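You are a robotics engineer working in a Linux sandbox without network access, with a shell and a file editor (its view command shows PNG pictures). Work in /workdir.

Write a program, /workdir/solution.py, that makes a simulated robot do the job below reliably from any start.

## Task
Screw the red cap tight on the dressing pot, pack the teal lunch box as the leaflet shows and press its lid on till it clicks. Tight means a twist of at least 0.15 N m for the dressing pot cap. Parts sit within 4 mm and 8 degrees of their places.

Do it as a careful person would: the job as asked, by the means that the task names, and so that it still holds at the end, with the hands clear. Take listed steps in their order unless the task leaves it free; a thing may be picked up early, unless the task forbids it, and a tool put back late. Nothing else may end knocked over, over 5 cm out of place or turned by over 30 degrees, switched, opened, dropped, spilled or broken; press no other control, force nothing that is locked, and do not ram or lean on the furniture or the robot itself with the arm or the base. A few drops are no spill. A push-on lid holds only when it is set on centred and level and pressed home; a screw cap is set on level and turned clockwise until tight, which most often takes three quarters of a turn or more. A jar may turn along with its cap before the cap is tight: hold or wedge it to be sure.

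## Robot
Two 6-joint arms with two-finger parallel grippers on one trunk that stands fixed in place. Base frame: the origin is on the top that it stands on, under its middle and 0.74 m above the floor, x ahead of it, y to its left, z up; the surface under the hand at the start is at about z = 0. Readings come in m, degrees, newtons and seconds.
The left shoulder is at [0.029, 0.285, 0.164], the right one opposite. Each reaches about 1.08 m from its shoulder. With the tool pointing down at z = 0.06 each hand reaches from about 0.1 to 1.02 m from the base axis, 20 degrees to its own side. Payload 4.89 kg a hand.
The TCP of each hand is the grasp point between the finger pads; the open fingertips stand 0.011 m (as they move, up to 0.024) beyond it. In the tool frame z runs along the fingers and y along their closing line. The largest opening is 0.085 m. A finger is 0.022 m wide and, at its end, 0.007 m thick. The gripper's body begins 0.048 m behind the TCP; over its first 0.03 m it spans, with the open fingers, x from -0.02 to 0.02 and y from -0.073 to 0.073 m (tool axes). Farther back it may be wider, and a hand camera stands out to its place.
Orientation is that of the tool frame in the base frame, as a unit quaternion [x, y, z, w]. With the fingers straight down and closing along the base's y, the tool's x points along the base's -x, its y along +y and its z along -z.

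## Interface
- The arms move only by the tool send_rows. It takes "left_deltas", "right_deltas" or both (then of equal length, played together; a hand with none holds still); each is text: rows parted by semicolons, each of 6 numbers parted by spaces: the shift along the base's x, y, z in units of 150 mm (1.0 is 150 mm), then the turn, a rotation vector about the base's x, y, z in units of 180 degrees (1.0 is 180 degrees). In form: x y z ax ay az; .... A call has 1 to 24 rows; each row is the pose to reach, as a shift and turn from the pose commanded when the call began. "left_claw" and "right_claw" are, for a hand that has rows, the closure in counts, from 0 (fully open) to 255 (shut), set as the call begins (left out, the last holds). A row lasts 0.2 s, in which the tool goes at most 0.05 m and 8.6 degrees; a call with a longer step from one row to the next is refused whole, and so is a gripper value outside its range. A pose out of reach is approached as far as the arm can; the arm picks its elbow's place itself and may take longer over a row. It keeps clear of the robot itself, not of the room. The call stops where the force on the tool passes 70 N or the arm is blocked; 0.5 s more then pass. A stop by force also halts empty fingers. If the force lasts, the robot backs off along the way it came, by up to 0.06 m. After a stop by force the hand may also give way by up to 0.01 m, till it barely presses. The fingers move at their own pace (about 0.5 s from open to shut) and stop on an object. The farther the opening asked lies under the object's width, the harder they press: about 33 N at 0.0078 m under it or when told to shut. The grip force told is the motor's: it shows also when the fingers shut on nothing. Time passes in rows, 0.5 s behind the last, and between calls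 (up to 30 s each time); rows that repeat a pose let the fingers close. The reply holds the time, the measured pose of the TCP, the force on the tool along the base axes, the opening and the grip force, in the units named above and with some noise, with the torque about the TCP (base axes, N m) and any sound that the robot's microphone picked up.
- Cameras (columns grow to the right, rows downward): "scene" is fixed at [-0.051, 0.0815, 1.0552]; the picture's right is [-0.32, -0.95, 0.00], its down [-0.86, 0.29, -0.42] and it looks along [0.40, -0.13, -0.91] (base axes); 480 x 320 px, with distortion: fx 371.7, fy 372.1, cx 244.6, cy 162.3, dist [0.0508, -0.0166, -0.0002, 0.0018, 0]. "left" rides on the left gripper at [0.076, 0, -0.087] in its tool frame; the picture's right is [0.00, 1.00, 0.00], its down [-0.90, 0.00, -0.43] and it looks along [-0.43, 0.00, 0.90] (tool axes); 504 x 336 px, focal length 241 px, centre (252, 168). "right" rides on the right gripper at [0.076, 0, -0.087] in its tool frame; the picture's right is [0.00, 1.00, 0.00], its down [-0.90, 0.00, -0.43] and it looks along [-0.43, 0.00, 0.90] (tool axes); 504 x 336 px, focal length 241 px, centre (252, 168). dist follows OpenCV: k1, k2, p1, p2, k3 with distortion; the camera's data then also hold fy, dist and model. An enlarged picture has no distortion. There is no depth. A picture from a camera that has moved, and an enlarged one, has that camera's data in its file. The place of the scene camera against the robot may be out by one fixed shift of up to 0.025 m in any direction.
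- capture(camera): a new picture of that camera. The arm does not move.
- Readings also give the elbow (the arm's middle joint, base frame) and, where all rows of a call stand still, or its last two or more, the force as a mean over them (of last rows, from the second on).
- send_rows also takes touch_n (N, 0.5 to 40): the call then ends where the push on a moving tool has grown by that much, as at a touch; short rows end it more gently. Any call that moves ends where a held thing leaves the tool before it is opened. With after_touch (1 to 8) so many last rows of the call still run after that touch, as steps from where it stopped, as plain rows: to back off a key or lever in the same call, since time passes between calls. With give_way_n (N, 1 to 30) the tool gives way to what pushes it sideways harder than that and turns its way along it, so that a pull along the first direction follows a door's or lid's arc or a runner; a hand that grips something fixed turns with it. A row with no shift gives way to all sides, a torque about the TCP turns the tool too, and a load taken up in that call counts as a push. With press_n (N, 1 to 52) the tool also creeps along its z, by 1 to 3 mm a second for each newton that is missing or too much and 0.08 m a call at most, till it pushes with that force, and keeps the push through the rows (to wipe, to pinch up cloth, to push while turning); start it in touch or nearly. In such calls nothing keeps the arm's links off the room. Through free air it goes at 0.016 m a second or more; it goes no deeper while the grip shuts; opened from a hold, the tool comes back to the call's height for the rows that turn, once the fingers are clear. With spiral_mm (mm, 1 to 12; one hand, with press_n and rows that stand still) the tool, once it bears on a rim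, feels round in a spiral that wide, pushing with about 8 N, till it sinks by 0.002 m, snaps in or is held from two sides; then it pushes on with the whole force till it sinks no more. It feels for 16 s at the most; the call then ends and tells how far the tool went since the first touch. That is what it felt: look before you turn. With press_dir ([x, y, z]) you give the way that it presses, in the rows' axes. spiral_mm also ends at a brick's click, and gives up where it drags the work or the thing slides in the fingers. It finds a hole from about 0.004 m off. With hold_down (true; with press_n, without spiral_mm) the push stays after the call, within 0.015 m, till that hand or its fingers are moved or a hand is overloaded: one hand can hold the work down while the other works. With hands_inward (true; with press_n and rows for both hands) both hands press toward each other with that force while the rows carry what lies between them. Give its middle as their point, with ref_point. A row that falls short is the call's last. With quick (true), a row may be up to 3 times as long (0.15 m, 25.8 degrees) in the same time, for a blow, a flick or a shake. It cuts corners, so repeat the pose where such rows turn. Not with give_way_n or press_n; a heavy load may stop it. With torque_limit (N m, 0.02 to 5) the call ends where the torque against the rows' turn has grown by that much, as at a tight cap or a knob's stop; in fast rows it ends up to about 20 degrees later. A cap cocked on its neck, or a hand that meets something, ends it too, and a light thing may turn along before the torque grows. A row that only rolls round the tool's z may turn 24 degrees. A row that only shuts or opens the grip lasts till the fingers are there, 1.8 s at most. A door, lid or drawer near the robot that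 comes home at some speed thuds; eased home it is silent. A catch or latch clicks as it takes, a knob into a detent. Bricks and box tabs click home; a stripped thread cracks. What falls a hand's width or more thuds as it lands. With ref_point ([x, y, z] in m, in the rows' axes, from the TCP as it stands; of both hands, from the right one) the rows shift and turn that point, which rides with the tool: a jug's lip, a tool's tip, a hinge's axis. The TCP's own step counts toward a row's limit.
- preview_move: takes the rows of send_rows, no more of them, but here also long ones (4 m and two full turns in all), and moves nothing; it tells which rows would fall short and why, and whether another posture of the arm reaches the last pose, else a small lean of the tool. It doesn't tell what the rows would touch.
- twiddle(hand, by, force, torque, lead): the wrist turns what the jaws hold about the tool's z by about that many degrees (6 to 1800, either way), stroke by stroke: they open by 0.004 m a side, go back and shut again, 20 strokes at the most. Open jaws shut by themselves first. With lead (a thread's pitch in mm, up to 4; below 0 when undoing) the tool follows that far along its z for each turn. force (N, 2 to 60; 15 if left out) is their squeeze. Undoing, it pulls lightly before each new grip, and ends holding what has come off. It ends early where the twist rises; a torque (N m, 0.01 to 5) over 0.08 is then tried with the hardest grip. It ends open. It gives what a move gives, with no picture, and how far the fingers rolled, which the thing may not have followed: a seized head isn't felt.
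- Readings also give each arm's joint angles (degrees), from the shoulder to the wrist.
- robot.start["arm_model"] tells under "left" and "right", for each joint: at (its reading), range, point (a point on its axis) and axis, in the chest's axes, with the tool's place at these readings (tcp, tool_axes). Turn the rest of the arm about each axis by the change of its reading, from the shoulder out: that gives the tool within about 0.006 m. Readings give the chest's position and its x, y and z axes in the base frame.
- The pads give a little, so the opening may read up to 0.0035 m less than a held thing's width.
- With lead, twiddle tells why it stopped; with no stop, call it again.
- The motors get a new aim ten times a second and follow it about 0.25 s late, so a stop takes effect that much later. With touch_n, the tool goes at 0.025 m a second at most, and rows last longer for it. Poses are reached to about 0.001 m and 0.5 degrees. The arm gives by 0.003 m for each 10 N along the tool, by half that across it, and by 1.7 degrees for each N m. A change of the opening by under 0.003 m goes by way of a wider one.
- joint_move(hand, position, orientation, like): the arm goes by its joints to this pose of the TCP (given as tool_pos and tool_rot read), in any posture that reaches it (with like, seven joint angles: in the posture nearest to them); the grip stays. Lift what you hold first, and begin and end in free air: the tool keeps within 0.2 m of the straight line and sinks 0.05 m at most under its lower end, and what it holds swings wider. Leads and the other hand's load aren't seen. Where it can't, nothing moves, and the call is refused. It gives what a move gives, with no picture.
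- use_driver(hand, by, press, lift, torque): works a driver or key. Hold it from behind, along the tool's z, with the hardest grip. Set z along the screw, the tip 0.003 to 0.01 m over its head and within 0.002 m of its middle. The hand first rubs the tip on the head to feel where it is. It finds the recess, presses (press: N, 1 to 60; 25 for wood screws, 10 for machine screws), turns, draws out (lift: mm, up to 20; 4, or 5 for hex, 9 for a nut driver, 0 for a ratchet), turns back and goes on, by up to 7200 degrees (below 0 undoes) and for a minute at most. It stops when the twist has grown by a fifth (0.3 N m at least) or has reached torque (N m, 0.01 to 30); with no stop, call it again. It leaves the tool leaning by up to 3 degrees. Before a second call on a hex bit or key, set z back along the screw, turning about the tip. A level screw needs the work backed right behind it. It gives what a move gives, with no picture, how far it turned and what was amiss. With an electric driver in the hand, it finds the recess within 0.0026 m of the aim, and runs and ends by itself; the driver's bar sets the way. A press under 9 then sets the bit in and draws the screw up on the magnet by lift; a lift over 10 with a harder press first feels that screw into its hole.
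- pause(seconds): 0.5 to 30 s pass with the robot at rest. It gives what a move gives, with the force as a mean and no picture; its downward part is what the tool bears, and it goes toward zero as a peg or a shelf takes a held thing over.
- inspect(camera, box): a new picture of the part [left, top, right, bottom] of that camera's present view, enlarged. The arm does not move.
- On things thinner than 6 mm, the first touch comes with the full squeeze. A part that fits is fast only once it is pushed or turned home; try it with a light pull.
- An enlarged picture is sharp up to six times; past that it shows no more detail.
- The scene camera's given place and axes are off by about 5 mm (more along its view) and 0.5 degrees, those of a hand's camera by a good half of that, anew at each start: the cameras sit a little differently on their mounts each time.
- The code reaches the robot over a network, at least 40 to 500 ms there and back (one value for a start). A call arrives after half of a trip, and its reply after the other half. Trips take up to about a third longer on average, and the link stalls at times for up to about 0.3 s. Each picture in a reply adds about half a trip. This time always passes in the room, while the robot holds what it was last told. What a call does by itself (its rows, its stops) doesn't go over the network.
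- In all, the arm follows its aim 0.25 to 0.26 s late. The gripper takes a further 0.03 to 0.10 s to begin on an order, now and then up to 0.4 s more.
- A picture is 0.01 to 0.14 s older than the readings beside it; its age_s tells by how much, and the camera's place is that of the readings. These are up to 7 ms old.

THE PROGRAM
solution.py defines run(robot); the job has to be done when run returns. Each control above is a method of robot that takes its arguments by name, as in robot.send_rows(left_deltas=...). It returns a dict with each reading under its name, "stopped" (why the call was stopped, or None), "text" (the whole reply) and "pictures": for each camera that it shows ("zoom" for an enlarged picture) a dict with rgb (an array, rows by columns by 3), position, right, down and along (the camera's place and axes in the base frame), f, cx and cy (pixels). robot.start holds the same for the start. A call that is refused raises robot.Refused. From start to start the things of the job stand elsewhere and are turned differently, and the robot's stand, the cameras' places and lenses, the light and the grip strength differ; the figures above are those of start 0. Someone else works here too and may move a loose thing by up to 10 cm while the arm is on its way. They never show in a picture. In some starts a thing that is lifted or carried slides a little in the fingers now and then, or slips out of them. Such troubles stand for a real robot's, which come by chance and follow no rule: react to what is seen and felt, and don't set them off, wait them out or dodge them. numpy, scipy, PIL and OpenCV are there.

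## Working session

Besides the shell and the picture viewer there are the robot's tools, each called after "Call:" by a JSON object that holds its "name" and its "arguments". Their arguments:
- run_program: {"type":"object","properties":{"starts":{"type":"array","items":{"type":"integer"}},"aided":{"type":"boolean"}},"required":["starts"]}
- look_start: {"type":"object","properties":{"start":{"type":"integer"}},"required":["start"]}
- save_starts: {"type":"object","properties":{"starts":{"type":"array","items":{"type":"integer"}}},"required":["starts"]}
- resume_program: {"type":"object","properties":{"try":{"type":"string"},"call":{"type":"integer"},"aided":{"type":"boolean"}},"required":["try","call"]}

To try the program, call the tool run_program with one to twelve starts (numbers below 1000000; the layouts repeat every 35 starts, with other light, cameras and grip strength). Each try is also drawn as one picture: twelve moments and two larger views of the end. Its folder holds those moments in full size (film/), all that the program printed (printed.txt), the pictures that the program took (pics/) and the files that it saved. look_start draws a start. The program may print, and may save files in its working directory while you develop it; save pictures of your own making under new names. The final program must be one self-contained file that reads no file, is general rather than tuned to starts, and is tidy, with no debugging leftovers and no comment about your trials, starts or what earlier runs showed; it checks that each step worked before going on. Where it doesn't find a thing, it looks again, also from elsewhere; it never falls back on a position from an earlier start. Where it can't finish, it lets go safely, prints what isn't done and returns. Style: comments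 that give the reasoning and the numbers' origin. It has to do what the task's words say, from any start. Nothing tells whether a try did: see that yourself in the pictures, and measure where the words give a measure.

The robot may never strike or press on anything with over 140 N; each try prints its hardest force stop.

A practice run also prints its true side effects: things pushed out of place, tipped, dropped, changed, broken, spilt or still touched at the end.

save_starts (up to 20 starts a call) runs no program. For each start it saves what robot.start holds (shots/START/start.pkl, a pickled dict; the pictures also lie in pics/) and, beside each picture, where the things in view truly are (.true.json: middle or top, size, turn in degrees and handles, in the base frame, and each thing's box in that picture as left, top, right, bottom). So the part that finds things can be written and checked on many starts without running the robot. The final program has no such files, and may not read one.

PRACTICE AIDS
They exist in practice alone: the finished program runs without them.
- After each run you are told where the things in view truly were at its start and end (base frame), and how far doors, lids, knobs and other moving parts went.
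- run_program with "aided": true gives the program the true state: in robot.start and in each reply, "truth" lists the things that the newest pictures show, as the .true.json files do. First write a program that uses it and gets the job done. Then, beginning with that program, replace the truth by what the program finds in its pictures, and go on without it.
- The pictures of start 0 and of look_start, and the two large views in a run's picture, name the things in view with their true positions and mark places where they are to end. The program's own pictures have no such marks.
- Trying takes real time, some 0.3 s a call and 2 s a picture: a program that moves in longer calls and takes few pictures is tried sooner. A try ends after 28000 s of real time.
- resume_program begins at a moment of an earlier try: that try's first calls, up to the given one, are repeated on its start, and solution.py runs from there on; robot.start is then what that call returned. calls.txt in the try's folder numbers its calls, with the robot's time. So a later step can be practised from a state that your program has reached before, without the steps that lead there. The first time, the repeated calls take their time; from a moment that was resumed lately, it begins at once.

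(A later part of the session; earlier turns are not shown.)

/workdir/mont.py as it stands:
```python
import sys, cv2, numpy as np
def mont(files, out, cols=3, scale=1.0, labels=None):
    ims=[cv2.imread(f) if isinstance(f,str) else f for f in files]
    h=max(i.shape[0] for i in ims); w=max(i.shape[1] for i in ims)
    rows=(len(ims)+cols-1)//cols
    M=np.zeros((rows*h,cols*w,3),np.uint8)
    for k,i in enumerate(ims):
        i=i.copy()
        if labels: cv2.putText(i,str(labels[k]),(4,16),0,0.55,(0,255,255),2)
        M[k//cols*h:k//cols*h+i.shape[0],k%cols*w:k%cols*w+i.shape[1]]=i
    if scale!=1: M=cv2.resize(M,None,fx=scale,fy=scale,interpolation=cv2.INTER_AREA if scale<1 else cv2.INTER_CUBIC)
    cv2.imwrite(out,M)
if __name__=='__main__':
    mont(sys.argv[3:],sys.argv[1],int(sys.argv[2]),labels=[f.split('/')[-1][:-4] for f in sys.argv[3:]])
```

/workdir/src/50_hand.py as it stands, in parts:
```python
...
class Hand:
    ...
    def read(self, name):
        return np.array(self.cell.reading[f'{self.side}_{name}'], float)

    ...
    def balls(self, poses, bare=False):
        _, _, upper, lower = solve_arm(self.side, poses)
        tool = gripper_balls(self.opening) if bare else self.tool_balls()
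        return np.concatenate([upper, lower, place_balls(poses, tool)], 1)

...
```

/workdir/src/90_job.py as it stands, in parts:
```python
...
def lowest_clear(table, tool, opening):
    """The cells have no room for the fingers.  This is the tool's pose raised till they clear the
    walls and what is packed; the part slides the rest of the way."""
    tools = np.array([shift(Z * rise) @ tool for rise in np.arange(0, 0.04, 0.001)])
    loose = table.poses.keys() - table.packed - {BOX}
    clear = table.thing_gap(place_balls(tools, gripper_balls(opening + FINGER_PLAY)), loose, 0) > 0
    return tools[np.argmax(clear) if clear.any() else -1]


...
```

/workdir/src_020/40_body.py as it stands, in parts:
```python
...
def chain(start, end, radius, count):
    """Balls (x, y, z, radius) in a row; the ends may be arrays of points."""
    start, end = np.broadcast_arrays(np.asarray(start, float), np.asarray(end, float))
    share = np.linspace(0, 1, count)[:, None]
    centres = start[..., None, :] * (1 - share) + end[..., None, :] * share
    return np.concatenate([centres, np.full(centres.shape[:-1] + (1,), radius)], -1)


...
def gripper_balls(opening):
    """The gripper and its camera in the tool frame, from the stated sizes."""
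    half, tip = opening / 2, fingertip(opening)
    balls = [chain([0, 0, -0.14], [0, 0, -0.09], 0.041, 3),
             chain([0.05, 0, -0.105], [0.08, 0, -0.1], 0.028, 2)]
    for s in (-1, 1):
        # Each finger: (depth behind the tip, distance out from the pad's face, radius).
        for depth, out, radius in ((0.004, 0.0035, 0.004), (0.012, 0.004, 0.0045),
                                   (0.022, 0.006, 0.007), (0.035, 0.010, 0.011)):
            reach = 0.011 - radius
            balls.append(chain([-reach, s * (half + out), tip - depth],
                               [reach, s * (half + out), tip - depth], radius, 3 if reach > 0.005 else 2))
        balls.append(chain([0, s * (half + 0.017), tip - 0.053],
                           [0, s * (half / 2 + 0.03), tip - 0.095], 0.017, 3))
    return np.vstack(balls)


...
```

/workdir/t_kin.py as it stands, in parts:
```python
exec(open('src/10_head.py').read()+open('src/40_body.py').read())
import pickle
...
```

```bash
cd /workdir && cat src/50_hand.py dbg.py mk.sh lg.sh
```

```text
# ---------------------------------------------------------------------------------------------
# Moving a hand

ROW_STEP, ROW_TURN = 0.04, 7.5      # a row may go 0.05 m and 8.6 degrees; this leaves a reserve
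# The robot refuses poses nearer to its own links than about this (found with preview_move).
SELF_MARGIN, MAST_MARGIN = 0.034, 0.014
ARM_MARGIN = 0.03                   # air to the other arm
WAY_MARGIN = 0.02                   # air to the things on the table while travelling


def subdivide(poses, step, angle):
    """Poses along straight legs through the given ones, at most a step and an angle apart."""
    result = []
    for start, end in zip(poses, poses[1:]):
        distance, rotation = gap(start, end)
        count = max(1, int(np.ceil(max(distance / step, rotation / angle))))
        result += [blend(start, end, (k + 1) / count) for k in range(count)]
    return np.array(result)


class Hand:
    """One arm with its gripper and camera."""

    def __init__(self, cell, side):
        self.cell, self.side = cell, side
        self.foot = ARM_FOOT * MIRROR[side]
        self.mount = np.eye(4)      # how the camera sits differently from its stated place
        self.gains = None           # the camera's colour balance
        self.load = None            # the part in the fingers ...
        self.load_pose = None       # ... its pose in the tool frame ...
        self.grip = None            # ... and the opening that it was taken with

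    def read(self, name):
        return np.array(self.cell.reading[f'{self.side}_{name}'], float)

    @property
    def pose(self):
        pose = shift(self.read('tool_pos'))
        pose[:3, :3] = Rotation.from_quat(self.read('tool_rot')).as_matrix()
        return pose

    @property
    def opening(self):
        return float(self.read('opening'))

    @property
    def other(self):
        return self.cell.hands['left' if self.side == 'right' else 'right']

    # -- room to move

    def tool_balls(self):
        balls = gripper_balls(self.opening)
        if self.load is not None:
            carried = place_balls(self.load_pose[None], self.load.balls)[0]
            balls = np.vstack([balls, carried])
        return balls

    def balls(self, poses, bare=False):
        _, _, upper, lower = solve_arm(self.side, poses)
        tool = gripper_balls(self.opening) if bare else self.tool_balls()
        return np.concatenate([upper, lower, place_balls(poses, tool)], 1)

    def air(self, poses, opening=None, skip=(), floor=CLUTTER):
        """For each pose: the air left over against the robot and the room, and the air to the
        table and its things.  The other arm's moving links are not counted: it can give way.
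        With an opening given, the hand counts as empty."""
        _, in_reach, upper, lower = solve_arm(self.side, poses)
        tool = place_balls(poses, self.tool_balls() if opening is None else gripper_balls(opening))
        outer = np.concatenate([lower, tool], 1)
        whole = np.concatenate([upper, outer], 1)
        own = np.minimum(ball_gap(outer, np.vstack([arm_foot_balls(side) for side in MIRROR])),
                         ball_gap(outer[:, 12:], upper[:, :13]))
        near = np.minimum(ball_gap(whole, MAST), ball_gap(tool, lower[:, :8]) - 0.01)
        body = np.min([own - SELF_MARGIN, near - MAST_MARGIN, self.cell.table.wall_gap(whole)], 0)
        return np.where(in_reach, body, -1.0), self.cell.table.thing_gap(outer, skip, floor)

    def describe(self, pose):
        """A pose as (bearing from the arm's foot, distance from it, height, yaw, lean x, lean y).
        Blending these swings the hand round its foot and keeps what it holds as level as it is."""
        offset = pose[:3, 3] - self.foot
        upright = pose @ turn(Y * 180)
        yaw = np.degrees(np.arctan2(upright[1, 0] - upright[0, 1], upright[0, 0] + upright[1, 1]))
        lean = turn_between(np.eye(4), turn(-Z * yaw) @ upright)
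        return np.array([np.degrees(np.arctan2(offset[1], offset[0])), np.hypot(*offset[:2]),
                         offset[2], yaw, lean[0], lean[1]])

    def compose(self, values):
        """The poses for an array of descriptions."""
        bearing, distance, height, yaw, lean_x, lean_y = np.transpose(values)
        poses = np.tile(np.eye(4), (len(values), 1, 1))
        poses[:, :3, :3] = (Rotation.from_rotvec(np.outer(yaw, Z), degrees=True)
                            * Rotation.from_rotvec(np.outer(lean_x, X) + np.outer(lean_y, Y), degrees=True)).as_matrix()
        poses[:, :3, 3] = self.foot + np.column_stack([distance * np.cos(np.radians(bearing)),
                                                       distance * np.sin(np.radians(bearing)), height])
        return poses @ turn(Y * 180)

    def way_through(self, stops):
        """Poses a row apart that lead through some described stops."""
        values = []
        for a, b in zip(stops, stops[1:]):
            coarse = self.compose(np.linspace(a, b, 9))
            steps = np.array([gap(p, q) for p, q in zip(coarse, coarse[1:])]) / [ROW_STEP, ROW_TURN]
            values += list(np.linspace(a, b, 1 + int(np.ceil(8 * steps.max() - 1e-3)))[1:])
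        return self.compose(values or stops[-1:])

    def routes(self, goal, other_stays=False):
        """Clear ways to the goal, the plainest first.  The other arm counts only if it stays."""
        ends = np.array([self.pose, goal])
        first, last = self.describe(ends[0]), self.describe(ends[1])
        # Of the two ways round, the tool has to turn the one that keeps the last joint in range.
        joints = solve_arm(self.side, ends)[0]
        expected = MIRROR[self.side][1] * ((joints[1, 0] - joints[0, 0]) - (joints[1, 5] - joints[0, 5]))
        last[3] += 360 * np.round((first[3] + expected - last[3]) / 360)
        other = self.other.balls(self.other.pose[None])

        def least_air(poses):
            arm = ball_gap(self.balls(poses), other).min() if other_stays else np.inf
            return np.append(np.min(self.air(poses), 1), arm)

        # A way may be as tight as its own ends are.
        needed = np.minimum(least_air(ends), [0, WAY_MARGIN, ARM_MARGIN]) - 0.002

        def changed(values, distance=None, height=None):
            values = values.copy()
            values[1] = values[1] if distance is None else distance
            values[2] = values[2] if height is None else max(values[2], height)
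            return values

        def plain_stops():
            for height, distance in itertools.product((None, 0.16, 0.22, 0.30, 0.40), (None, 0.42, 0.32, 0.52)):
                middle = []
                if distance is not None:
                    swung = changed(last, distance, height)
                    swung[3:] = first[3:] + [last[0] - first[0], 0, 0]
                    middle = [changed(first, distance, height), (swung + changed(last, distance, height)) / 2,
                              changed(last, distance, height)]
                yield [first, changed(first, None, height), *middle, changed(last, None, height), last]

        def escapes(end):
            """Random roomy stops that can be reached straight from an end of the way."""
            for _ in range(60):
                stop = changed(end, *self.cell.dice.uniform([0.28, 0.1], [0.55, 0.5]))
                stop[[0, 3]] += self.cell.dice.normal(0, [15, 35])
                stop[4:] *= self.cell.dice.uniform(0, 1) ** 2
                if (least_air(self.way_through([end, stop])) >= needed).all():
                    yield stop

        roundabout = ([first, a, b, last] for a, b in zip(escapes(first), escapes(last)))
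        for stops in itertools.chain(plain_stops(), roundabout):
            way = self.way_through(stops)
            if (least_air(way) >= needed).all():
                yield way

    def clear_of(self, balls):
        return ball_gap(self.balls(self.pose[None]), balls.reshape(-1, 4))[0] > ARM_MARGIN

    def give_way(self, wanted):
        """Leave the room that the given balls fill.  Returns whether that could be done."""
        wanted = wanted.reshape(-1, 4)
        if self.clear_of(wanted):
            return True
        inward = MIRROR[self.side][1]
        parks = self.compose([[bearing * inward, distance, height, (bearing - 20) * inward, 0, 0]
                              for bearing in range(-60, 121, 20) for distance in (0.28, 0.4) for height in (0.25, 0.4, 0.6)])
        body, things = self.air(parks)
        air = np.array([ball_gap(balls[None], wanted)[0] for balls in self.balls(parks)])
        good = (body > 0) & (things > WAY_MARGIN) & (air > ARM_MARGIN) & [self.other.clear_of(b) for b in self.balls(parks)]
        cost = np.array([gap(self.pose, park)[0] for park in parks]) - 4 * np.minimum(air, 0.12)
        for park in parks[good][np.argsort(cost[good])[:5]]:
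            for way in self.routes(park, other_stays=True):
                self.follow(way)
                return True
        return False

    # -- motion

    def send(self, rows, closure=None, **options):
        """One call of send_rows through the given poses.  The rows count from the commanded pose,
        which differs from the read one by a nearly steady 1 to 3 mm; counting them from the read
        pose cancels that."""
        start = self.pose
        text = ';'.join(' '.join(f'{v:.5f}' for v in np.append((row[:3, 3] - start[:3, 3]) / 0.15,
                                                             turn_between(start, row) / 180))
                        for row in rows)
        if closure is not None:
            options[f'{self.side}_claw'] = int(closure)
        try:
            self.cell.reading = self.cell.robot.send_rows(**{f'{self.side}_deltas': text}, **options)
        except self.cell.robot.Refused as refusal:
            raise Trouble(f'a move was refused: {refusal}') from None
        self.cell.sounds += re.findall(r'heard: (.*)', self.cell.reading['text'])
        for hand in (self, self.other):
            if hand.load and hand.opening < hand.grip / 2:
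                part = hand.let_go()
                self.cell.table.let_fall(part)
                raise Trouble(f'the {part.name} slipped out of the fingers')
        return self.cell.reading['stopped']

    def take(self, part, pose):
        """Note that the fingers hold the part that lay at a pose; they have centred it."""
        self.load, self.load_pose = part, inverse(self.pose) @ pose
        self.load_pose[1, 3] -= apply(self.load_pose, part.middle)[1]
        self.cell.table.poses.pop(part, None)

    def let_go(self):
        """Note that the load is no longer held.  Returns it."""
        part, self.load = self.load, None
        self.cell.table.poses[part] = self.pose @ self.load_pose
        return part

    def follow(self, way, step=ROW_STEP, angle=ROW_TURN):
        """Move through free air along the given poses, and check that the hand got there."""
        rows = subdivide([self.pose] + list(way), step * 1.1, angle * 1.1)
        for piece in np.array_split(rows, int(np.ceil(len(rows) / 21))):   # under half a turn a call
            stopped = self.send(piece)
            if stopped or gap(self.pose, piece[-1])[0] > 0.01:
                raise NoWay(f'the {self.side} hand did not get through: {stopped or "it fell short"}')

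    def go(self, goal, then=(), other_stays=False):
        """Travel to a pose.  The other arm first clears the way, and the poses that follow it."""
        for second_try in (False, True):
            if second_try:      # the arms may stand in each other's way: this one steps back by 0.1 m
                self.give_way(self.other.balls(self.other.pose[None]) + [0, 0, 0, 0.1])
            for way in itertools.islice(self.routes(goal, other_stays), 3):
                wanted = self.balls(np.array(list(way[::-2]) + list(then)))
                if self.other.clear_of(wanted) if other_stays else self.other.give_way(wanted):
                    return self.follow(way)
        raise NoWay(f'there is no clear way for the {self.side} hand')

    def settle(self, goal):
        """Get exactly to a pose nearby.  Each move ends about half a millimetre off at random, so
        damped corrections are made till one lands well."""
        for share in (1, 1, 0.7, 0.7, 0.7, 0.7, 0.7):
            if (np.abs(goal - self.pose)[:3, 3] < [0.0004, 0.0004, 0.0008]).all() and gap(self.pose, goal)[1] < 0.6:
                break
            self.follow([blend(self.pose, goal, share)])

    def feel(self, goal, force=4):
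        """Move straight to a pose, gently.  Returns whether a touch ended the move."""
        return self.send(subdivide([self.pose, goal], max(0.004, gap(self.pose, goal)[0] / 23), 2), touch_n=force) is not None

    def ease(self, force):
        """End a push.  It has left the arm's aim 0.3 mm deeper for each newton than the tool is."""
        self.send([self.pose @ shift(-Z * 0.0003 * force)])

    def raised(self, pose):
        """The pose, lifted if need be so that the hand and its load are clear above the clutter."""
        balls = place_balls(pose[None], self.tool_balls())[0]
        return shift(Z * max(0, CLUTTER + WAY_MARGIN + 0.002 - (balls[:, 2] - balls[:, 3]).min())) @ pose

    def withdraw(self):
        """Get up out of the clutter; empty fingers first go back along their own line."""
        if gap(self.pose, self.raised(self.pose))[0] > 0.003:
            back = self.pose if self.load else self.pose @ shift(-Z * 0.035)
            self.follow([back, self.raised(back)], step=0.02)

    def set_opening(self, opening):
        self.send([self.pose], closure=np.clip(round(255 * (1 - opening / FULL_OPENING)), 0, 255))

    def grasp(self, width):
        """Shut the fingers and check that they hold something of the given width."""
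        self.set_opening(0)
        self.grip = self.opening
        if not max(width - 0.005, width / 2) < self.grip < width + 0.004:
            raise Trouble(f'the fingers shut to {self.grip * 1000:.0f} mm instead of {width * 1000:.0f} mm')

    # -- pictures

    def picture(self, points=None):
        """A new picture of this hand's camera, enlarged round the given points if there are any."""
        if points is not None:
            pixels = View(self).project(points)
            low, high = pixels.min(0), pixels.max(0)
            # The enlargement keeps the 3:2 shape, and shows nothing more beyond six times.
            half = max(1.1 * (high - low)[0] / 2 + 6, 1.5 * (1.1 * (high - low)[1] / 2 + 6), 42)
            if half < 230:
                half = np.array([half, half / 1.5])
                middle = np.clip((low + high) / 2, half, PICTURE_SIZE - half)
                box = [int(round(v)) for v in np.append(middle - half, middle + half)]
                return View(self, self.cell.robot.inspect(camera=self.side, box=box)['pictures']['zoom'])
        return View(self, self.cell.robot.capture(camera=self.side)['pictures'][self.side])

    def viewpoints(self, point, distance, skip=()):
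        """Clear poses from which the camera sees the point above the fingers, with the direction
        from the point to the camera for each."""
        poses = []
        for yaw, lean in itertools.product(range(0, 360, 20), (13, 0, -15, -30)):
            pose = pointing_down([0, 0, 0], yaw, lean)
            pose[:3, 3] = point - apply(pose, CAMERA[:3, 3] + distance * SIGHT)
            poses.append(pose)
        poses = np.array(poses)
        body, things = self.air(poses)
        cameras = (poses @ CAMERA)[:, :3, 3]
        sight = chain(point + (cameras - point) * 0.1, point + (cameras - point) * 0.7, 0.02, 8)
        fixed = np.vstack([MAST, arm_foot_balls('left'), arm_foot_balls('right')])
        free = np.minimum(ball_gap(sight, solve_arm(self.side, poses)[2]), ball_gap(sight, fixed))
        good = (body > 0.005) & (things > WAY_MARGIN) & (free > 0)
        hidden = self.cell.table.thing_gap(sight, skip, -1) < 0
        if (good & ~hidden).sum() >= 6:
            good &= ~hidden
        return poses[good], unit(cameras - point)[good]

    def effort(self, pose):
        """About how many rows the way to a pose takes."""
        joints = solve_arm(self.side, np.array([self.pose, pose]))[0]
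        return max(gap(self.pose, pose)[0] / ROW_STEP, np.abs(joints[1] - joints[0]).max() / ROW_TURN)

    def look_from(self, pose, point):
        """Go to a viewpoint, with the other arm out of the line of sight too."""
        self.go(pose)
        self.other.give_way(chain(point, (pose @ CAMERA)[:3, 3], 0.03, 8))




# ---- development harness (never part of the final file)
import time as _time, pickle as _pickle, traceback as _tb
np.set_printoptions(linewidth=200,suppress=True)
_N={BOX:'teal lunch box',ICE:'ice brick',SALAD:'salad tub',CHICKPEAS:'chickpea tub',POT:'dressing pot',FORK:'lunch fork',CAP:'dressing pot cap',LID:'lunch box lid',CAPPED_POT:'dressing pot'}
_T={}; _S={'calls':0,'pics':0,'cell':None}; _LOG=open('log.txt','w')
def log(*a):
    c=_S['cell']; print(f"[{_S['calls']:3d} p{_S['pics']:3d} t{c.reading['time']:.0f}]",*a,file=_LOG); _LOG.flush()
_print=print
def print(*a,**k):
    if 'file' not in k: log('PRINT',*a)
    _print(*a,**k)
class _Spy:
    def __init__(s,r): s.r=r; s.Refused=r.Refused; s.start=r.start
    def __getattr__(s,k):
        def f(**kw):
            r=getattr(s.r,k)(**kw); _S['calls']+=1; _S['pics']+=len(r.get('pictures') or {})
            for t in r.get('truth',[]): _T[t['name']]=t
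            x=[l for l in r['text'].split('\n') if l.startswith('heard')]
            o={k:v for k,v in kw.items() if not k.endswith('deltas')}
            if k=='send_rows' and (x or r.get('stopped') and 'touch_n' not in o or {'press_n','torque_limit'}&set(o)):
                d='left' if 'left_deltas' in kw else 'right'
                log('    ',d[0],o,(np.array(r[d+'_tool_pos'])*1000).round(1),'j6',r[d+'_joint angles'][-1],'F',r[d+'_ft_force'],'T',r[d+'_wrist_torque'],r[d+'_opening'],(r.get('stopped') or '').replace('the force on the tool changed by as much as was asked; the commanded pose now lies','TOUCH')[11:90],x)
            return r
        return f
def _err(part,pose):
    t=_T.get(_N.get(part))
    if not t: return f'{(apply(pose,part.middle)*1000).round(0)} tilt {tilt_of(pose):.1f} yaw {yaw_of(pose):.0f}'
    mid=apply(pose,POT.middle if part is CAPPED_POT else part.middle); per=360/part.turns if part.turns else 1e-9
    return f"at {(mid*1000).round(0)} err {((mid-t['centre'])*1000).round(1)} tilt {tilt_of(pose):.1f}/{t['tilt']} dyaw {(yaw_of(pose)-t['yaw']+per/2)%per-per/2:.1f}"
def _wrap(owner,name,after=None,before=None):
    g=globals(); f=getattr(owner,name) if owner else g[name]
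    def w(*a,**k):
        if before: log(name,before(*a,**k))
        r=f(*a,**k)
        if after: log(name,after(r,*a,**k))
        return r
    setattr(owner,name,w) if owner else g.__setitem__(name,w)
_FI=Fit.__init__
def _fi(s,part,views,*a,**k):
    _FI(s,part,views,*a,**k); _S['fit']=s; _S.setdefault('fits',[]).append(s)
Fit.__init__=_fi
def _f(f): return 'none' if f is None else f"{f.part.name} {_err(f.part,f.pose)} sh {f.shares.round(2)} n {f.tried} doubt {f.doubt[:3].max()*1000:.1f}"
_wrap(Cell,'calibrate',lambda r,c,h:f"{h.side} {_err(BOX,c.table.poses[BOX])} {[round(float(f.share),2) for f in _S['fits'][-2:]]} mount {(h.mount[:3,3]*1000).round(1)} {turn_between(np.eye(4),h.mount).round(2)}")
_wrap(Cell,'examine',lambda r,c,p,x:_f(r))
_wrap(Cell,'overview',before=lambda c:'')
_wrap(Cell,'look_into_box',lambda r,c,p:' | '.join(_f(f)+f' misfit {np.round(np.array(misfit(c.table,f.part,f.pose))*[1000,1],1)}' for f in r))
_wrap(None,'pick',lambda r,c,p:f"grip {p.hand.grip} {p.hand.read('grip_force')}",lambda c,p:f"{p.part.name} {p.hand.side} cost {p.cost:.1f} lean {180-tilt_of(p.grasp):.0f} open {p.opening:.3f} tool yaw {yaw_of(p.pose@p.grasp@turn(Y*180)):.0f} goal {None if p.goal is None else p.goal[:3,3].round(3)}")
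_ml=measure_load
def measure_load(h,views=()):
    b=h.load_pose.copy(); _S['fits']=[]
    try: _ml(h,views)
    finally: log('in hand',h.load.name,_err(h.load,h.pose@h.load_pose),'moved',((apply(h.load_pose,h.load.middle)-apply(b,h.load.middle))*1000).round(1),turn_between(b,h.load_pose).round(1),'sh',[round(float(f.share),2) for f in _S['fits']],_S['fits'][0].tried)
_wrap(None,'sight_box',lambda r,h,w:'None' if r is None else _err(BOX,r))
_wrap(None,'coax',before=lambda c,p:f'{p.name} {_err(p,c.table.poses[p])} {(inverse(c.table.place_of(p))@c.table.poses[p])[:3,3].round(4)}')
_wrap(None,'touch_top',lambda h,c,p:f"{h.side} lean {180-tilt_of(h.pose):.0f} high {1000*(apply(h.pose,Z*fingertip(0))[2]-apply(c.table.place_of(p),Z*p.size[2])[2]):.1f}")
_wrap(None,'read_twist',lambda r,h:round(r,2))
_wrap(None,'release',before=lambda h,p:f'{h.load.name} {((inverse(h.cell.table.poses[BOX])@h.pose@h.load_pose)[:3,3]-PLACES.get(h.load,0)).round(4)*1000 if p<0.01 or h.load is LID else 0}')
_wrap(Hand,'feel',lambda r,h,g,f=4:f"{r} off {((h.pose[:3,3]-g[:3,3])*1000).round(1)}"+(f" last fit {_f(_S['fit'])}" if _S['fit'].part not in(h.load,BOX) else ''))
_wrap(None,'relocate',before=lambda c,p,n:p.name)
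_wrap(None,'set_aside',before=lambda c,h:h.load.name)
_wrap(None,'bring_hands_together',lambda r,c,h:f'{h.pose[:3,3].round(3)} yaw {yaw_of(h.pose):.0f} lean {r}')
_wrap(None,'stand_pot',lambda r,c:f'{r[0].side} {r[1]}')
_fo=Hand.follow
def _follow(self,way,*a,**k):
    try: _fo(self,way,*a,**k)
    except NoWay as e:
        log('FELL',self.side,self.pose[:3,3].round(3),way[-1][:3,3].round(3),self.read('joint angles'),np.round(self.air(self.pose[None]),3).ravel(),ball_gap(self.balls(self.pose[None]),self.other.balls(self.other.pose[None])).round(3),[l for l in self.cell.reading['text'].split('\n') if not l.startswith(('left_','right_','chest'))]); raise
Hand.follow=_follow
_CI=Cell.__init__
def _ci(s,r): _CI(s,r); _S['cell']=s
Cell.__init__=_ci
_run=run
def run(robot):
    t0=_time.time(); c0=_time.process_time()
    try: _run(_Spy(robot))
    except Exception:
        log(_tb.format_exc()); raise
    finally: _print(f"real {_time.time()-t0:.0f} cpu {_time.process_time()-c0:.0f} calls {_S['calls']} pics {_S['pics']}")
_VI=View.__init__; _VS=[]
def _vi(s,hand,picture=None):
    _VI(s,hand,picture)
    if picture is not None:
        import inspect as _i
        st=[f for f in _i.stack(0)[1:7] if f.function not in('w','picture','<listcomp>','_vi')]; L=st[0].frame.f_locals
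        part=L.get('part') or (L.get('parts') or [None])[0]
        s.id=len(_VS)
        _VS.append(dict(id=s.id,call=_S['calls'],tag=st[0].function,part=part.name if part else None,side=hand.side,png=cv2.imencode('.png',picture['rgb'])[1],gains=hand.gains,stated=s.stated,focal=s.focal,centre=s.centre,links=s.links.astype(np.float32),things={p.name:t.copy() for p,t in s.things.items()},truth={k:dict(v) for k,v in _T.items()},pose=hand.pose,opening=hand.opening,load=hand.load and hand.load.name))
View.__init__=_vi
_run2=run
def run(robot):
    try: _run2(robot)
    finally: _pickle.dump(dict(views=_VS,mounts={s:h.mount for s,h in _S['cell'].hands.items()}),open('views.pkl','wb'))
cat src/*.py > final.py; cat final.py dbg.py "$@" > solution.py; python -c "
import ast;ast.parse(open('solution.py').read())"; python -m pyflakes final.py 2>/dev/null; wc -l final.py
# lg.sh run from to
sed -n "$2,$3p" runs/$1/log.txt | sed -E 's/^\[ *([0-9]+) p *([0-9]+) t[0-9]+\]/\1\/\2/; s/ +/ /g; s/\[ /[/g; s/ \]/]/g; s/\. / /g; s/\.\]/]/g; s/ doubt [0-9.]+//g; s/ dyaw -?0\.0//; s/examine /ex /; s/dressing //; s/lunch //' | cut -c1-${4:-190}
```

```bash
cd /workdir && python - <<'E'
import re
p='src/40_body.py'; s=open(p).read()
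s=s.replace("(0.022, 0.006, 0.007), (0.035, 0.010, 0.011)):","(0.022, 0.006, 0.007), (0.035, 0.008, 0.009)):")
s=s.replace("""        balls.append(chain([0, s * (half + 0.017), tip - 0.053],
                           [0, s * (half / 2 + 0.03), tip - 0.095], 0.017, 3))""","""        balls.append(chain([0, s * (half + 0.017), tip - 0.055], [0, s * (half + 0.017), tip - 0.055], 0.015, 1))
        balls.append(chain([0, s * (half * 0.75 + 0.0235), tip - 0.074], [0, s * (half / 2 + 0.03), tip - 0.095], 0.017, 2))""")
open(p,'w').write(s)
p='src/90_job.py'; s=open(p).read()
s=s.replace("""loose, 0) > 0
""","""loose, 0) > 0.0012
""")
open(p,'w').write(s)
E
sh mk.sh; export OMP_NUM_THREADS=1 OPENBLAS_NUM_THREADS=1; cat sim.py; timeout 300 python sim.py 0 2 v 2>&1 | tail -30
```

```text
1937 final.py
# kinematic stand-in: perfect motion, perfect sight; tests the planning only
exec(open('off.py').read())
import collections
def rest(part,xy,yaw,boards,lying=False):
    R=turn(Z*yaw)@(turn(Y*90) if lying else np.eye(4))@shift(-part.middle); P=apply(R,part.hull); R[2,3]-=P[:,2].min(); P=apply(R,part.hull); P=P[P[:,2]<0.004]
    P=np.vstack([P*s+P.mean(0)*(1-s) for s in np.linspace(0,1,12)]); W=P+[*xy,0]
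    h=np.max([(np.abs(apply(inverse(b),W)[:,:2])<q.size[:2]/2).all(1)*0.008 for q,b in boards.items()],0)
    from scipy.optimize import linprog
    r=linprog([1,0,0],A_ub=-np.c_[np.ones(len(P)),P[:,:2]],b_ub=-h,bounds=[(None,None)]*3).x
    return shift([*xy,r[0]])@turn(np.degrees([r[2],-r[1],0]))@R
def layout(seed):
    g=np.random.default_rng(seed); u=g.uniform
    while True:
        ly=u(-0.1,0.1); lx=g.choice([0.606,0.606,0.56]); P={}
        P[LEAFLET]=shift([lx-0.09,ly,0])@turn(Y*LEAFLET_LEAN)
        B={GREY_BOARD:shift([lx-0.25,ly-0.265,0])@turn(Z*u(-4,4)),WHITE_BOARD:shift([lx-0.25-u(0,.03),ly+0.25+u(0,.03),0])@turn(Z*u(-10,5))}; P.update(B)
        P[BOX]=shift([u(0.18,0.385),ly+u(-.06,.07),0])@turn(Z*u(0,360))
        P[FORK]=B[WHITE_BOARD]@shift([-0.024,0,0.016])@turn(-Z*90)
        def free(p,T):
            b=place_balls(T[None],p.balls)*[1,1,0,1]
            if ball_gap(b,np.array([[0,0,0,.07],[.06,.42,0,.1],[.06,-.42,0,.1]]))[0]<0.01 or (b[0,:,0]+b[0,:,3]).max()>lx-0.09 and np.abs(b[0,:,1]-ly).min()<0.23: return False
            return all(block_gap(b,shift(U[:3,3]*[1,1,0])@turn(Z*yaw_of(U)),q.size/2*[1,1,9])[0]>0.012 for q,U in P.items() if q not in(LEAFLET,*BOARDS) and q is not p)
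        if not free(BOX,P[BOX]) or min(block_gap(place_balls(P[BOX][None],BOX.balls)*[1,1,0,1],U,q.size/2)[0] for q,U in B.items())<0: continue
        R={LID:(.3,.43,ly-.42,ly-.2),SALAD:(.36,.5,ly+.15,ly+.37),ICE:(.04,.35,ly+.1,ly+.36),CHICKPEAS:(.06,.42,-.35,.1),POT:(0,.46,-.48,-.03),CAP:(.02,.42,-.49,-.05)}
        for p,(a,b,c,d) in R.items():
            for _ in range(100):
                T=rest(p,(u(a,b),u(c,d)),u(0,360),B,p in(POT,) and u()<0.2 or p is CHICKPEAS and u()<0.1)
                if free(p,T): P[p]=T; break
            else: break
        else: return P
class Robot:
    class Refused(Exception): pass
    def __init__(s):
        s.rows=0; s.start={'stopped':None,'text':'heard: snap','time':0}; s.least=9
        for side,y in(('left',.24),('right',-.24)): setpose(Fake_(s.start),side,pointing_down([.32,y,.38],0),0.085); s.start[side+'_grip_force']=0; s.start[side+'_wrist_torque']=[0,0,0.4]; s.start[side+'_ft_force']=[0,0,0]
    def pause(s,**k): return s.start
    def send_rows(s,**k):
        side='left' if 'left_deltas' in k else 'right'; h=s.cell.hands[side]; T0=h.pose; Ts=[]
        for row in k[side+'_deltas'].split(';'):
            v=np.array(row.split(),float); T=turn(v[3:]*180)@T0; T[:3,3]=T0[:3,3]+v[:3]*0.15; Ts.append(T)
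        s.rows+=len(Ts)+3; assert len(Ts)<=24
        for a,b in zip([T0]+Ts,Ts):
            d,an=gap(a,b); assert d<=0.05 and (an<=8.6 or d<0.001 and an<=24),(d,an)
        op=h.opening if side+'_claw' not in k else 0.085*(1-k[side+'_claw']/255)
        setpose(s.cell,side,Ts[-1],op); s.start['stopped']='torque' if 'torque_limit' in k else None
        if not solve_arm(side,np.array(Ts))[1].all(): EV.append('OUT OF REACH '+where())
        return s.start
class Fake_:
    def __init__(s,r): s.reading=r
def where():
    import inspect; return '<'.join(f.function for f in inspect.stack(0)[2:9] if f.function not in('w','send','persist','run','<module>','one','send_rows'))
class Fit:
    def __init__(s,part,views,guess,*a,**k): s.part,s.pose,s.share,s.shares,s.doubt,s.hits=part,guess,1.0,np.ones(2),np.zeros(6),100
Hand.picture=lambda s,p=None:View(s)
def _grasp(s,w): s.cell.reading[s.side+'_opening']=w; s.grip=w
Hand.grasp=_grasp
_feel=Hand.feel
def feel(s,goal,force=4):
    if s.load and 'set_down' in where2(): goal=shift(Z*0.012)@goal
    w=where2()
    if 'screw_cap_on' in w[1] or 'press_lid_on' in w[1]: _feel(s,shift(Z*0.005)@goal,force); return True
    if 'touch_top' in w[1]: _feel(s,shift(Z*0.02)@goal,force); return True
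    return _feel(s,goal,force)
def where2():
    import inspect; return [f.function for f in inspect.stack(0)[1:4]]
Hand.feel=feel
def locate(s,part):
    pose=s.table.poses[part]; p=apply(pose,part.middle)
    for k in range(2): s.look_at(p,0.18+0.8*part.radius,lambda a,d:0,(part,))
    return pose
Cell.locate=locate
import itertools as _it; _tw=_it.cycle([0,0.3])
def read_twist(h): return next(_tw)
_pi=release
def release(h,p):
    if p<0.01: RISE.append((h.load.name[:4],round(180-tilt_of(h.pose)),round(1000*apply(h.pose,Z*fingertip(h.opening))[2])))
    _pi(h,p)
RISE=[]
_rel=relocate
def relocate(c,p,*a,**k): EV.append('reloc '+p.name); return _rel(c,p,*a,**k)
def one(seed,verbose=False):
    global EV,CELL_
    EV=[]; r=Robot(); out=[]
    def explore(c): r.cell=c; c.table.poses=layout(seed); globals()['CELL_']=c
    Cell.explore=explore
    def pr(t): 
        import traceback; e=sys.exc_info()[1]
        EV.append(t+(' @'+'>'.join(f.name for f in traceback.extract_tb(e.__traceback__)[1:]) if e else ''))
    globals()['print']=pr
    t0=time.time()
    try: run(r)
    finally: del globals()['print']
    return EV,r.rows*0.2,time.time()-t0
if __name__=='__main__' and len(sys.argv)>1:
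    ok=0;n=0
    for seed in range(int(sys.argv[1]),int(sys.argv[2])):
        ev,t,cpu=one(seed); good='packed and shut' in ev[-1]; ok+=good; n+=1
        ev=[e.replace('Setback: ','!') for e in ev if 'packed and shut' not in e]; C=collections.Counter(ev)
        if any(not e.startswith('reloc') for e in ev) or len(sys.argv)>3: print(seed,'ok' if good else 'FAIL',f'{t:.0f}s cpu {cpu:.0f}',[f'{v}x {k[:130]}' for k,v in C.items()],flush=True)
    print(ok,'of',n,sorted(collections.Counter(RISE).items()))
0 ok 341s cpu 25 ['1x reloc cap']
1 ok 331s cpu 42 []
2 of 2 [(('capp', 0, 55), 2), (('chic', 0, 67), 2), (('fork', 0, 68), 2), (('ice ', 0, 26), 2), (('sala', 0, 45), 2)]
```

```bash
cd /workdir && export OMP_NUM_THREADS=1 OPENBLAS_NUM_THREADS=1; cat off.py | head -20; cp final.py v/final_sim1.py; nohup python sim.py 2 82 > v/sim1.txt 2>&1 &
sleep 2
```

```text
import glob,pickle,sys,time
exec(''.join(open(f).read() for f in sorted(glob.glob('/workdir/src/*.py'))))
from mont import mont
np.set_printoptions(linewidth=250,suppress=True)
NAMES={'teal lunch box':BOX,'ice brick':ICE,'salad tub':SALAD,'chickpea tub':CHICKPEAS,'dressing pot':POT,'lunch fork':FORK,'dressing pot cap':CAP,'lunch box lid':LID}
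TN={v:k for k,v in NAMES.items()}; TN[CAPPED_POT]='dressing pot'
BYNAME={p.name:p for p in list(NAMES.values())+[CAPPED_POT,LEAFLET,*BOARDS]}
class Fake: pass
def setpose(c,side,T,op):
    c.reading[side+'_tool_pos']=T[:3,3]; c.reading[side+'_tool_rot']=Rotation.from_matrix(T[:3,:3]).as_quat(); c.reading[side+'_opening']=op
def load(f):
    d=pickle.load(open(f,'rb')); c=Fake(); c.reading={}; c.table=Table(); c.hands={s:Hand(c,s) for s in('left','right')}
    for l in d['log']:
        h=c.hands[l['hand']]; setpose(c,h.side,l['pose'],l['opening']); setpose(c,h.other.side,l['other'],l.get('other_opening',0.085)); l['view']=View(h,l['pic'])
        if 'mount' in l: h.mount=l['mount']
    return c,d['log'],d.get('truth')
def views(run,tag=None,part=None):
    d=pickle.load(open(f'/workdir/runs/{run}/views.pkl' if '/' not in run else run+'/views.pkl','rb')); H={}
    for s,m in d['mounts'].items(): H[s]=Fake(); H[s].mount=m
    out=[]
```

Call:
{"name": "run_program", "arguments": {"starts": [0,2,3,4], "aided": true}}

```text
start 0: the program ran to its end; ended at 1257 s after 681 calls; force stops 0; side effects: none; picture: runs/023_start0/film.png
truly, at the start (base frame, m): teal lunch box middle [0.278, 0.027, 0.033], turned -94.0 degrees; ice brick middle [0.169, 0.275, 0.015], turned 69.0 degrees; salad tub middle [0.454, 0.272, 0.026], turned 2.0 degrees; chickpea tub middle [0.218, -0.131, 0.034], turned 109.0 degrees; dressing pot middle [0.128, -0.235, 0.021], turned -86.0 degrees; lunch fork middle [0.282, 0.25, 0.02], turned -90.0 degrees; lunch box lid middle [0.371, -0.367, 0.024], turned 177.0 degrees; lunch box leaflet middle [0.559, -0.015, 0.133], turned -93.0 degrees; white lunch box board middle [0.306, 0.25, 0.008], turned -90.0 degrees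; grey lunch box board middle [0.306, -0.265, 0.004], turned -90.0 degrees
truly, at the end (base frame, m): teal lunch box middle [0.278, 0.027, 0.033], turned -94.0 degrees; ice brick middle [0.212, 0.163, 0.036], turned 66.0 degrees; salad tub middle [0.461, 0.26, 0.026], turned 0.0 degrees; chickpea tub middle [0.218, -0.131, 0.034], turned 109.0 degrees; dressing pot middle [0.359, -0.189, 0.036], turned 80.0 degrees; lunch fork middle [0.282, 0.25, 0.02], turned -90.0 degrees; dressing pot cap middle [0.359, -0.189, 0.062], turned 142.0 degrees; lunch box lid middle [0.371, -0.367, 0.024], turned 177.0 degrees; white lunch box board middle [0.306, 0.25, 0.008], turned -90.0 degrees; grey lunch box board middle [0.306, -0.265, 0.004], turned -90.0 degrees; lunch box leaflet middle [0.559, -0.015, 0.133], turned -93.0 degrees
Setback: the ice brick slipped out of the fingers.
Setback: the ice brick has moved.
Setback: the ice brick has moved.
Setback: the ice brick is nowhere to be seen.
Setback: the ice brick is nowhere to be seen.
Setback: no hand can take the ice brick where it lies.
Setback: no hand can take the ice brick where it lies.
Setback: the ice brick is nowhere to be seen.
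Not done: pack the ice brick, pack the salad tub, pack the capped dressing pot, pack the chickpea tub, pack the fork, check the packing, press the lid on.
real 2022 cpu 156 calls 681 pics 325

start 2: the program ran to its end; ended at 960 s after 622 calls; force stops 0; side effects: none; picture: runs/023_start2/film.png
truly, at the start (base frame, m): teal lunch box middle [0.372, 0.114, 0.033], turned -87.0 degrees; ice brick middle [0.21, 0.325, 0.014], turned -179.0 degrees; salad tub middle [0.463, 0.439, 0.028], turned -179.0 degrees; chickpea tub middle [0.195, 0.053, 0.028], turned 59.0 degrees; dressing pot middle [0.208, -0.237, 0.032], turned 171.0 degrees; lunch fork middle [0.33, 0.363, 0.02], turned -89.0 degrees; dressing pot cap middle [0.211, -0.08, 0.012], turned 180.0 degrees; lunch box lid middle [0.384, -0.123, 0.026], turned 87.0 degrees; lunch box leaflet middle [0.606, 0.082, 0.133], turned -88.0 degrees; white lunch box board middle [0.354, 0.364, 0.008], turned -89.0 degrees; grey lunch box board middle [0.356, -0.165, 0.004], turned -90.0 degrees
truly, at the end (base frame, m): teal lunch box middle [0.374, 0.114, 0.033], turned -87.0 degrees; salad tub middle [0.359, 0.145, 0.04], turned -87.0 degrees; lunch box lid middle [0.374, 0.114, 0.074], turned 93.0 degrees; grey lunch box board middle [0.356, -0.165, 0.004], turned -90.0 degrees; lunch box leaflet middle [0.606, 0.082, 0.133], turned -88.0 degrees; white lunch box board middle [0.354, 0.364, 0.008], turned -89.0 degrees
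Setback: the salad tub does not go into its cell.
Setback: the fork does not sit in its place.
Setback: the lid does not click.
The lunch box is packed and shut.
real 1770 cpu 123 calls 622 pics 202

start 3: the program ran to its end; ended at 714 s after 469 calls; force stops 0; side effects: none; picture: runs/023_start3/film.png
truly, at the start (base frame, m): teal lunch box middle [0.189, 0.054, 0.033], turned 175.0 degrees; ice brick middle [0.053, 0.219, 0.008], turned -104.0 degrees; salad tub middle [0.401, 0.348, 0.028], turned -9.0 degrees; chickpea tub middle [0.059, -0.295, 0.028], turned 7.0 degrees; dressing pot middle [0.134, -0.156, 0.028], turned -34.0 degrees; lunch fork middle [0.286, 0.316, 0.02], turned -90.0 degrees; dressing pot cap middle [0.1, -0.072, 0.007], turned -86.0 degrees; lunch box lid middle [0.35, -0.228, 0.026], turned -92.0 degrees; white lunch box board middle [0.31, 0.316, 0.008], turned -90.0 degrees; lunch box leaflet middle [0.567, 0.029, 0.133], turned -90.0 degrees; grey lunch box board middle [0.31, -0.227, 0.004], turned -92.0 degrees
truly, at the end (base frame, m): teal lunch box middle [0.19, 0.054, 0.033], turned 175.0 degrees; lunch fork middle [0.185, 0.003, 0.05], turned 175.0 degrees; lunch box lid middle [0.19, 0.054, 0.074], turned 175.0 degrees; white lunch box board middle [0.31, 0.316, 0.008], turned -90.0 degrees; grey lunch box board middle [0.31, -0.227, 0.004], turned -92.0 degrees; lunch box leaflet middle [0.567, 0.029, 0.133], turned -90.0 degrees
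The lunch box is packed and shut.
real 1287 cpu 77 calls 469 pics 117

start 4: the program ran to its end; ended at 643 s after 389 calls; force stops 0; side effects: none; picture: runs/023_start4/film.png
truly, at the start (base frame, m): teal lunch box middle [0.183, -0.012, 0.033], turned -9.0 degrees; ice brick middle [0.096, 0.162, 0.008], turned 12.0 degrees; salad tub middle [0.381, 0.145, 0.028], turned 96.0 degrees; chickpea tub middle [0.408, -0.044, 0.028], turned -118.0 degrees; dressing pot middle [0.006, -0.256, 0.028], turned 148.0 degrees; lunch fork middle [0.282, 0.2, 0.02], turned -90.0 degrees; dressing pot cap middle [0.228, -0.338, 0.015], turned 63.0 degrees; lunch box lid middle [0.344, -0.337, 0.026], turned -91.0 degrees; lunch box leaflet middle [0.573, -0.072, 0.133], turned -90.0 degrees; grey lunch box board middle [0.304, -0.336, 0.004], turned -91.0 degrees; white lunch box board middle [0.306, 0.2, 0.008], turned -90.0 degrees
truly, at the end (base frame, m): teal lunch box middle [0.183, -0.011, 0.033], turned -9.0 degrees; salad tub middle [0.15, -0.022, 0.04], turned 172.0 degrees; chickpea tub middle [0.242, -0.061, 0.032], turned -8.0 degrees; dressing pot middle [0.25, -0.01, 0.032], turned 164.0 degrees; lunch fork middle [0.19, 0.04, 0.05], turned -9.0 degrees; dressing pot cap middle [0.25, -0.01, 0.058], turned 16.0 degrees; lunch box lid middle [0.183, -0.011, 0.074], turned -9.0 degrees; white lunch box board middle [0.306, 0.2, 0.008], turned -90.0 degrees; lunch box leaflet middle [0.573, -0.072, 0.133], turned -90.0 degrees; grey lunch box board middle [0.304, -0.336, 0.004], turned -91.0 degrees
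The lunch box is packed and shut.
real 1149 cpu 73 calls 389 pics 117
```

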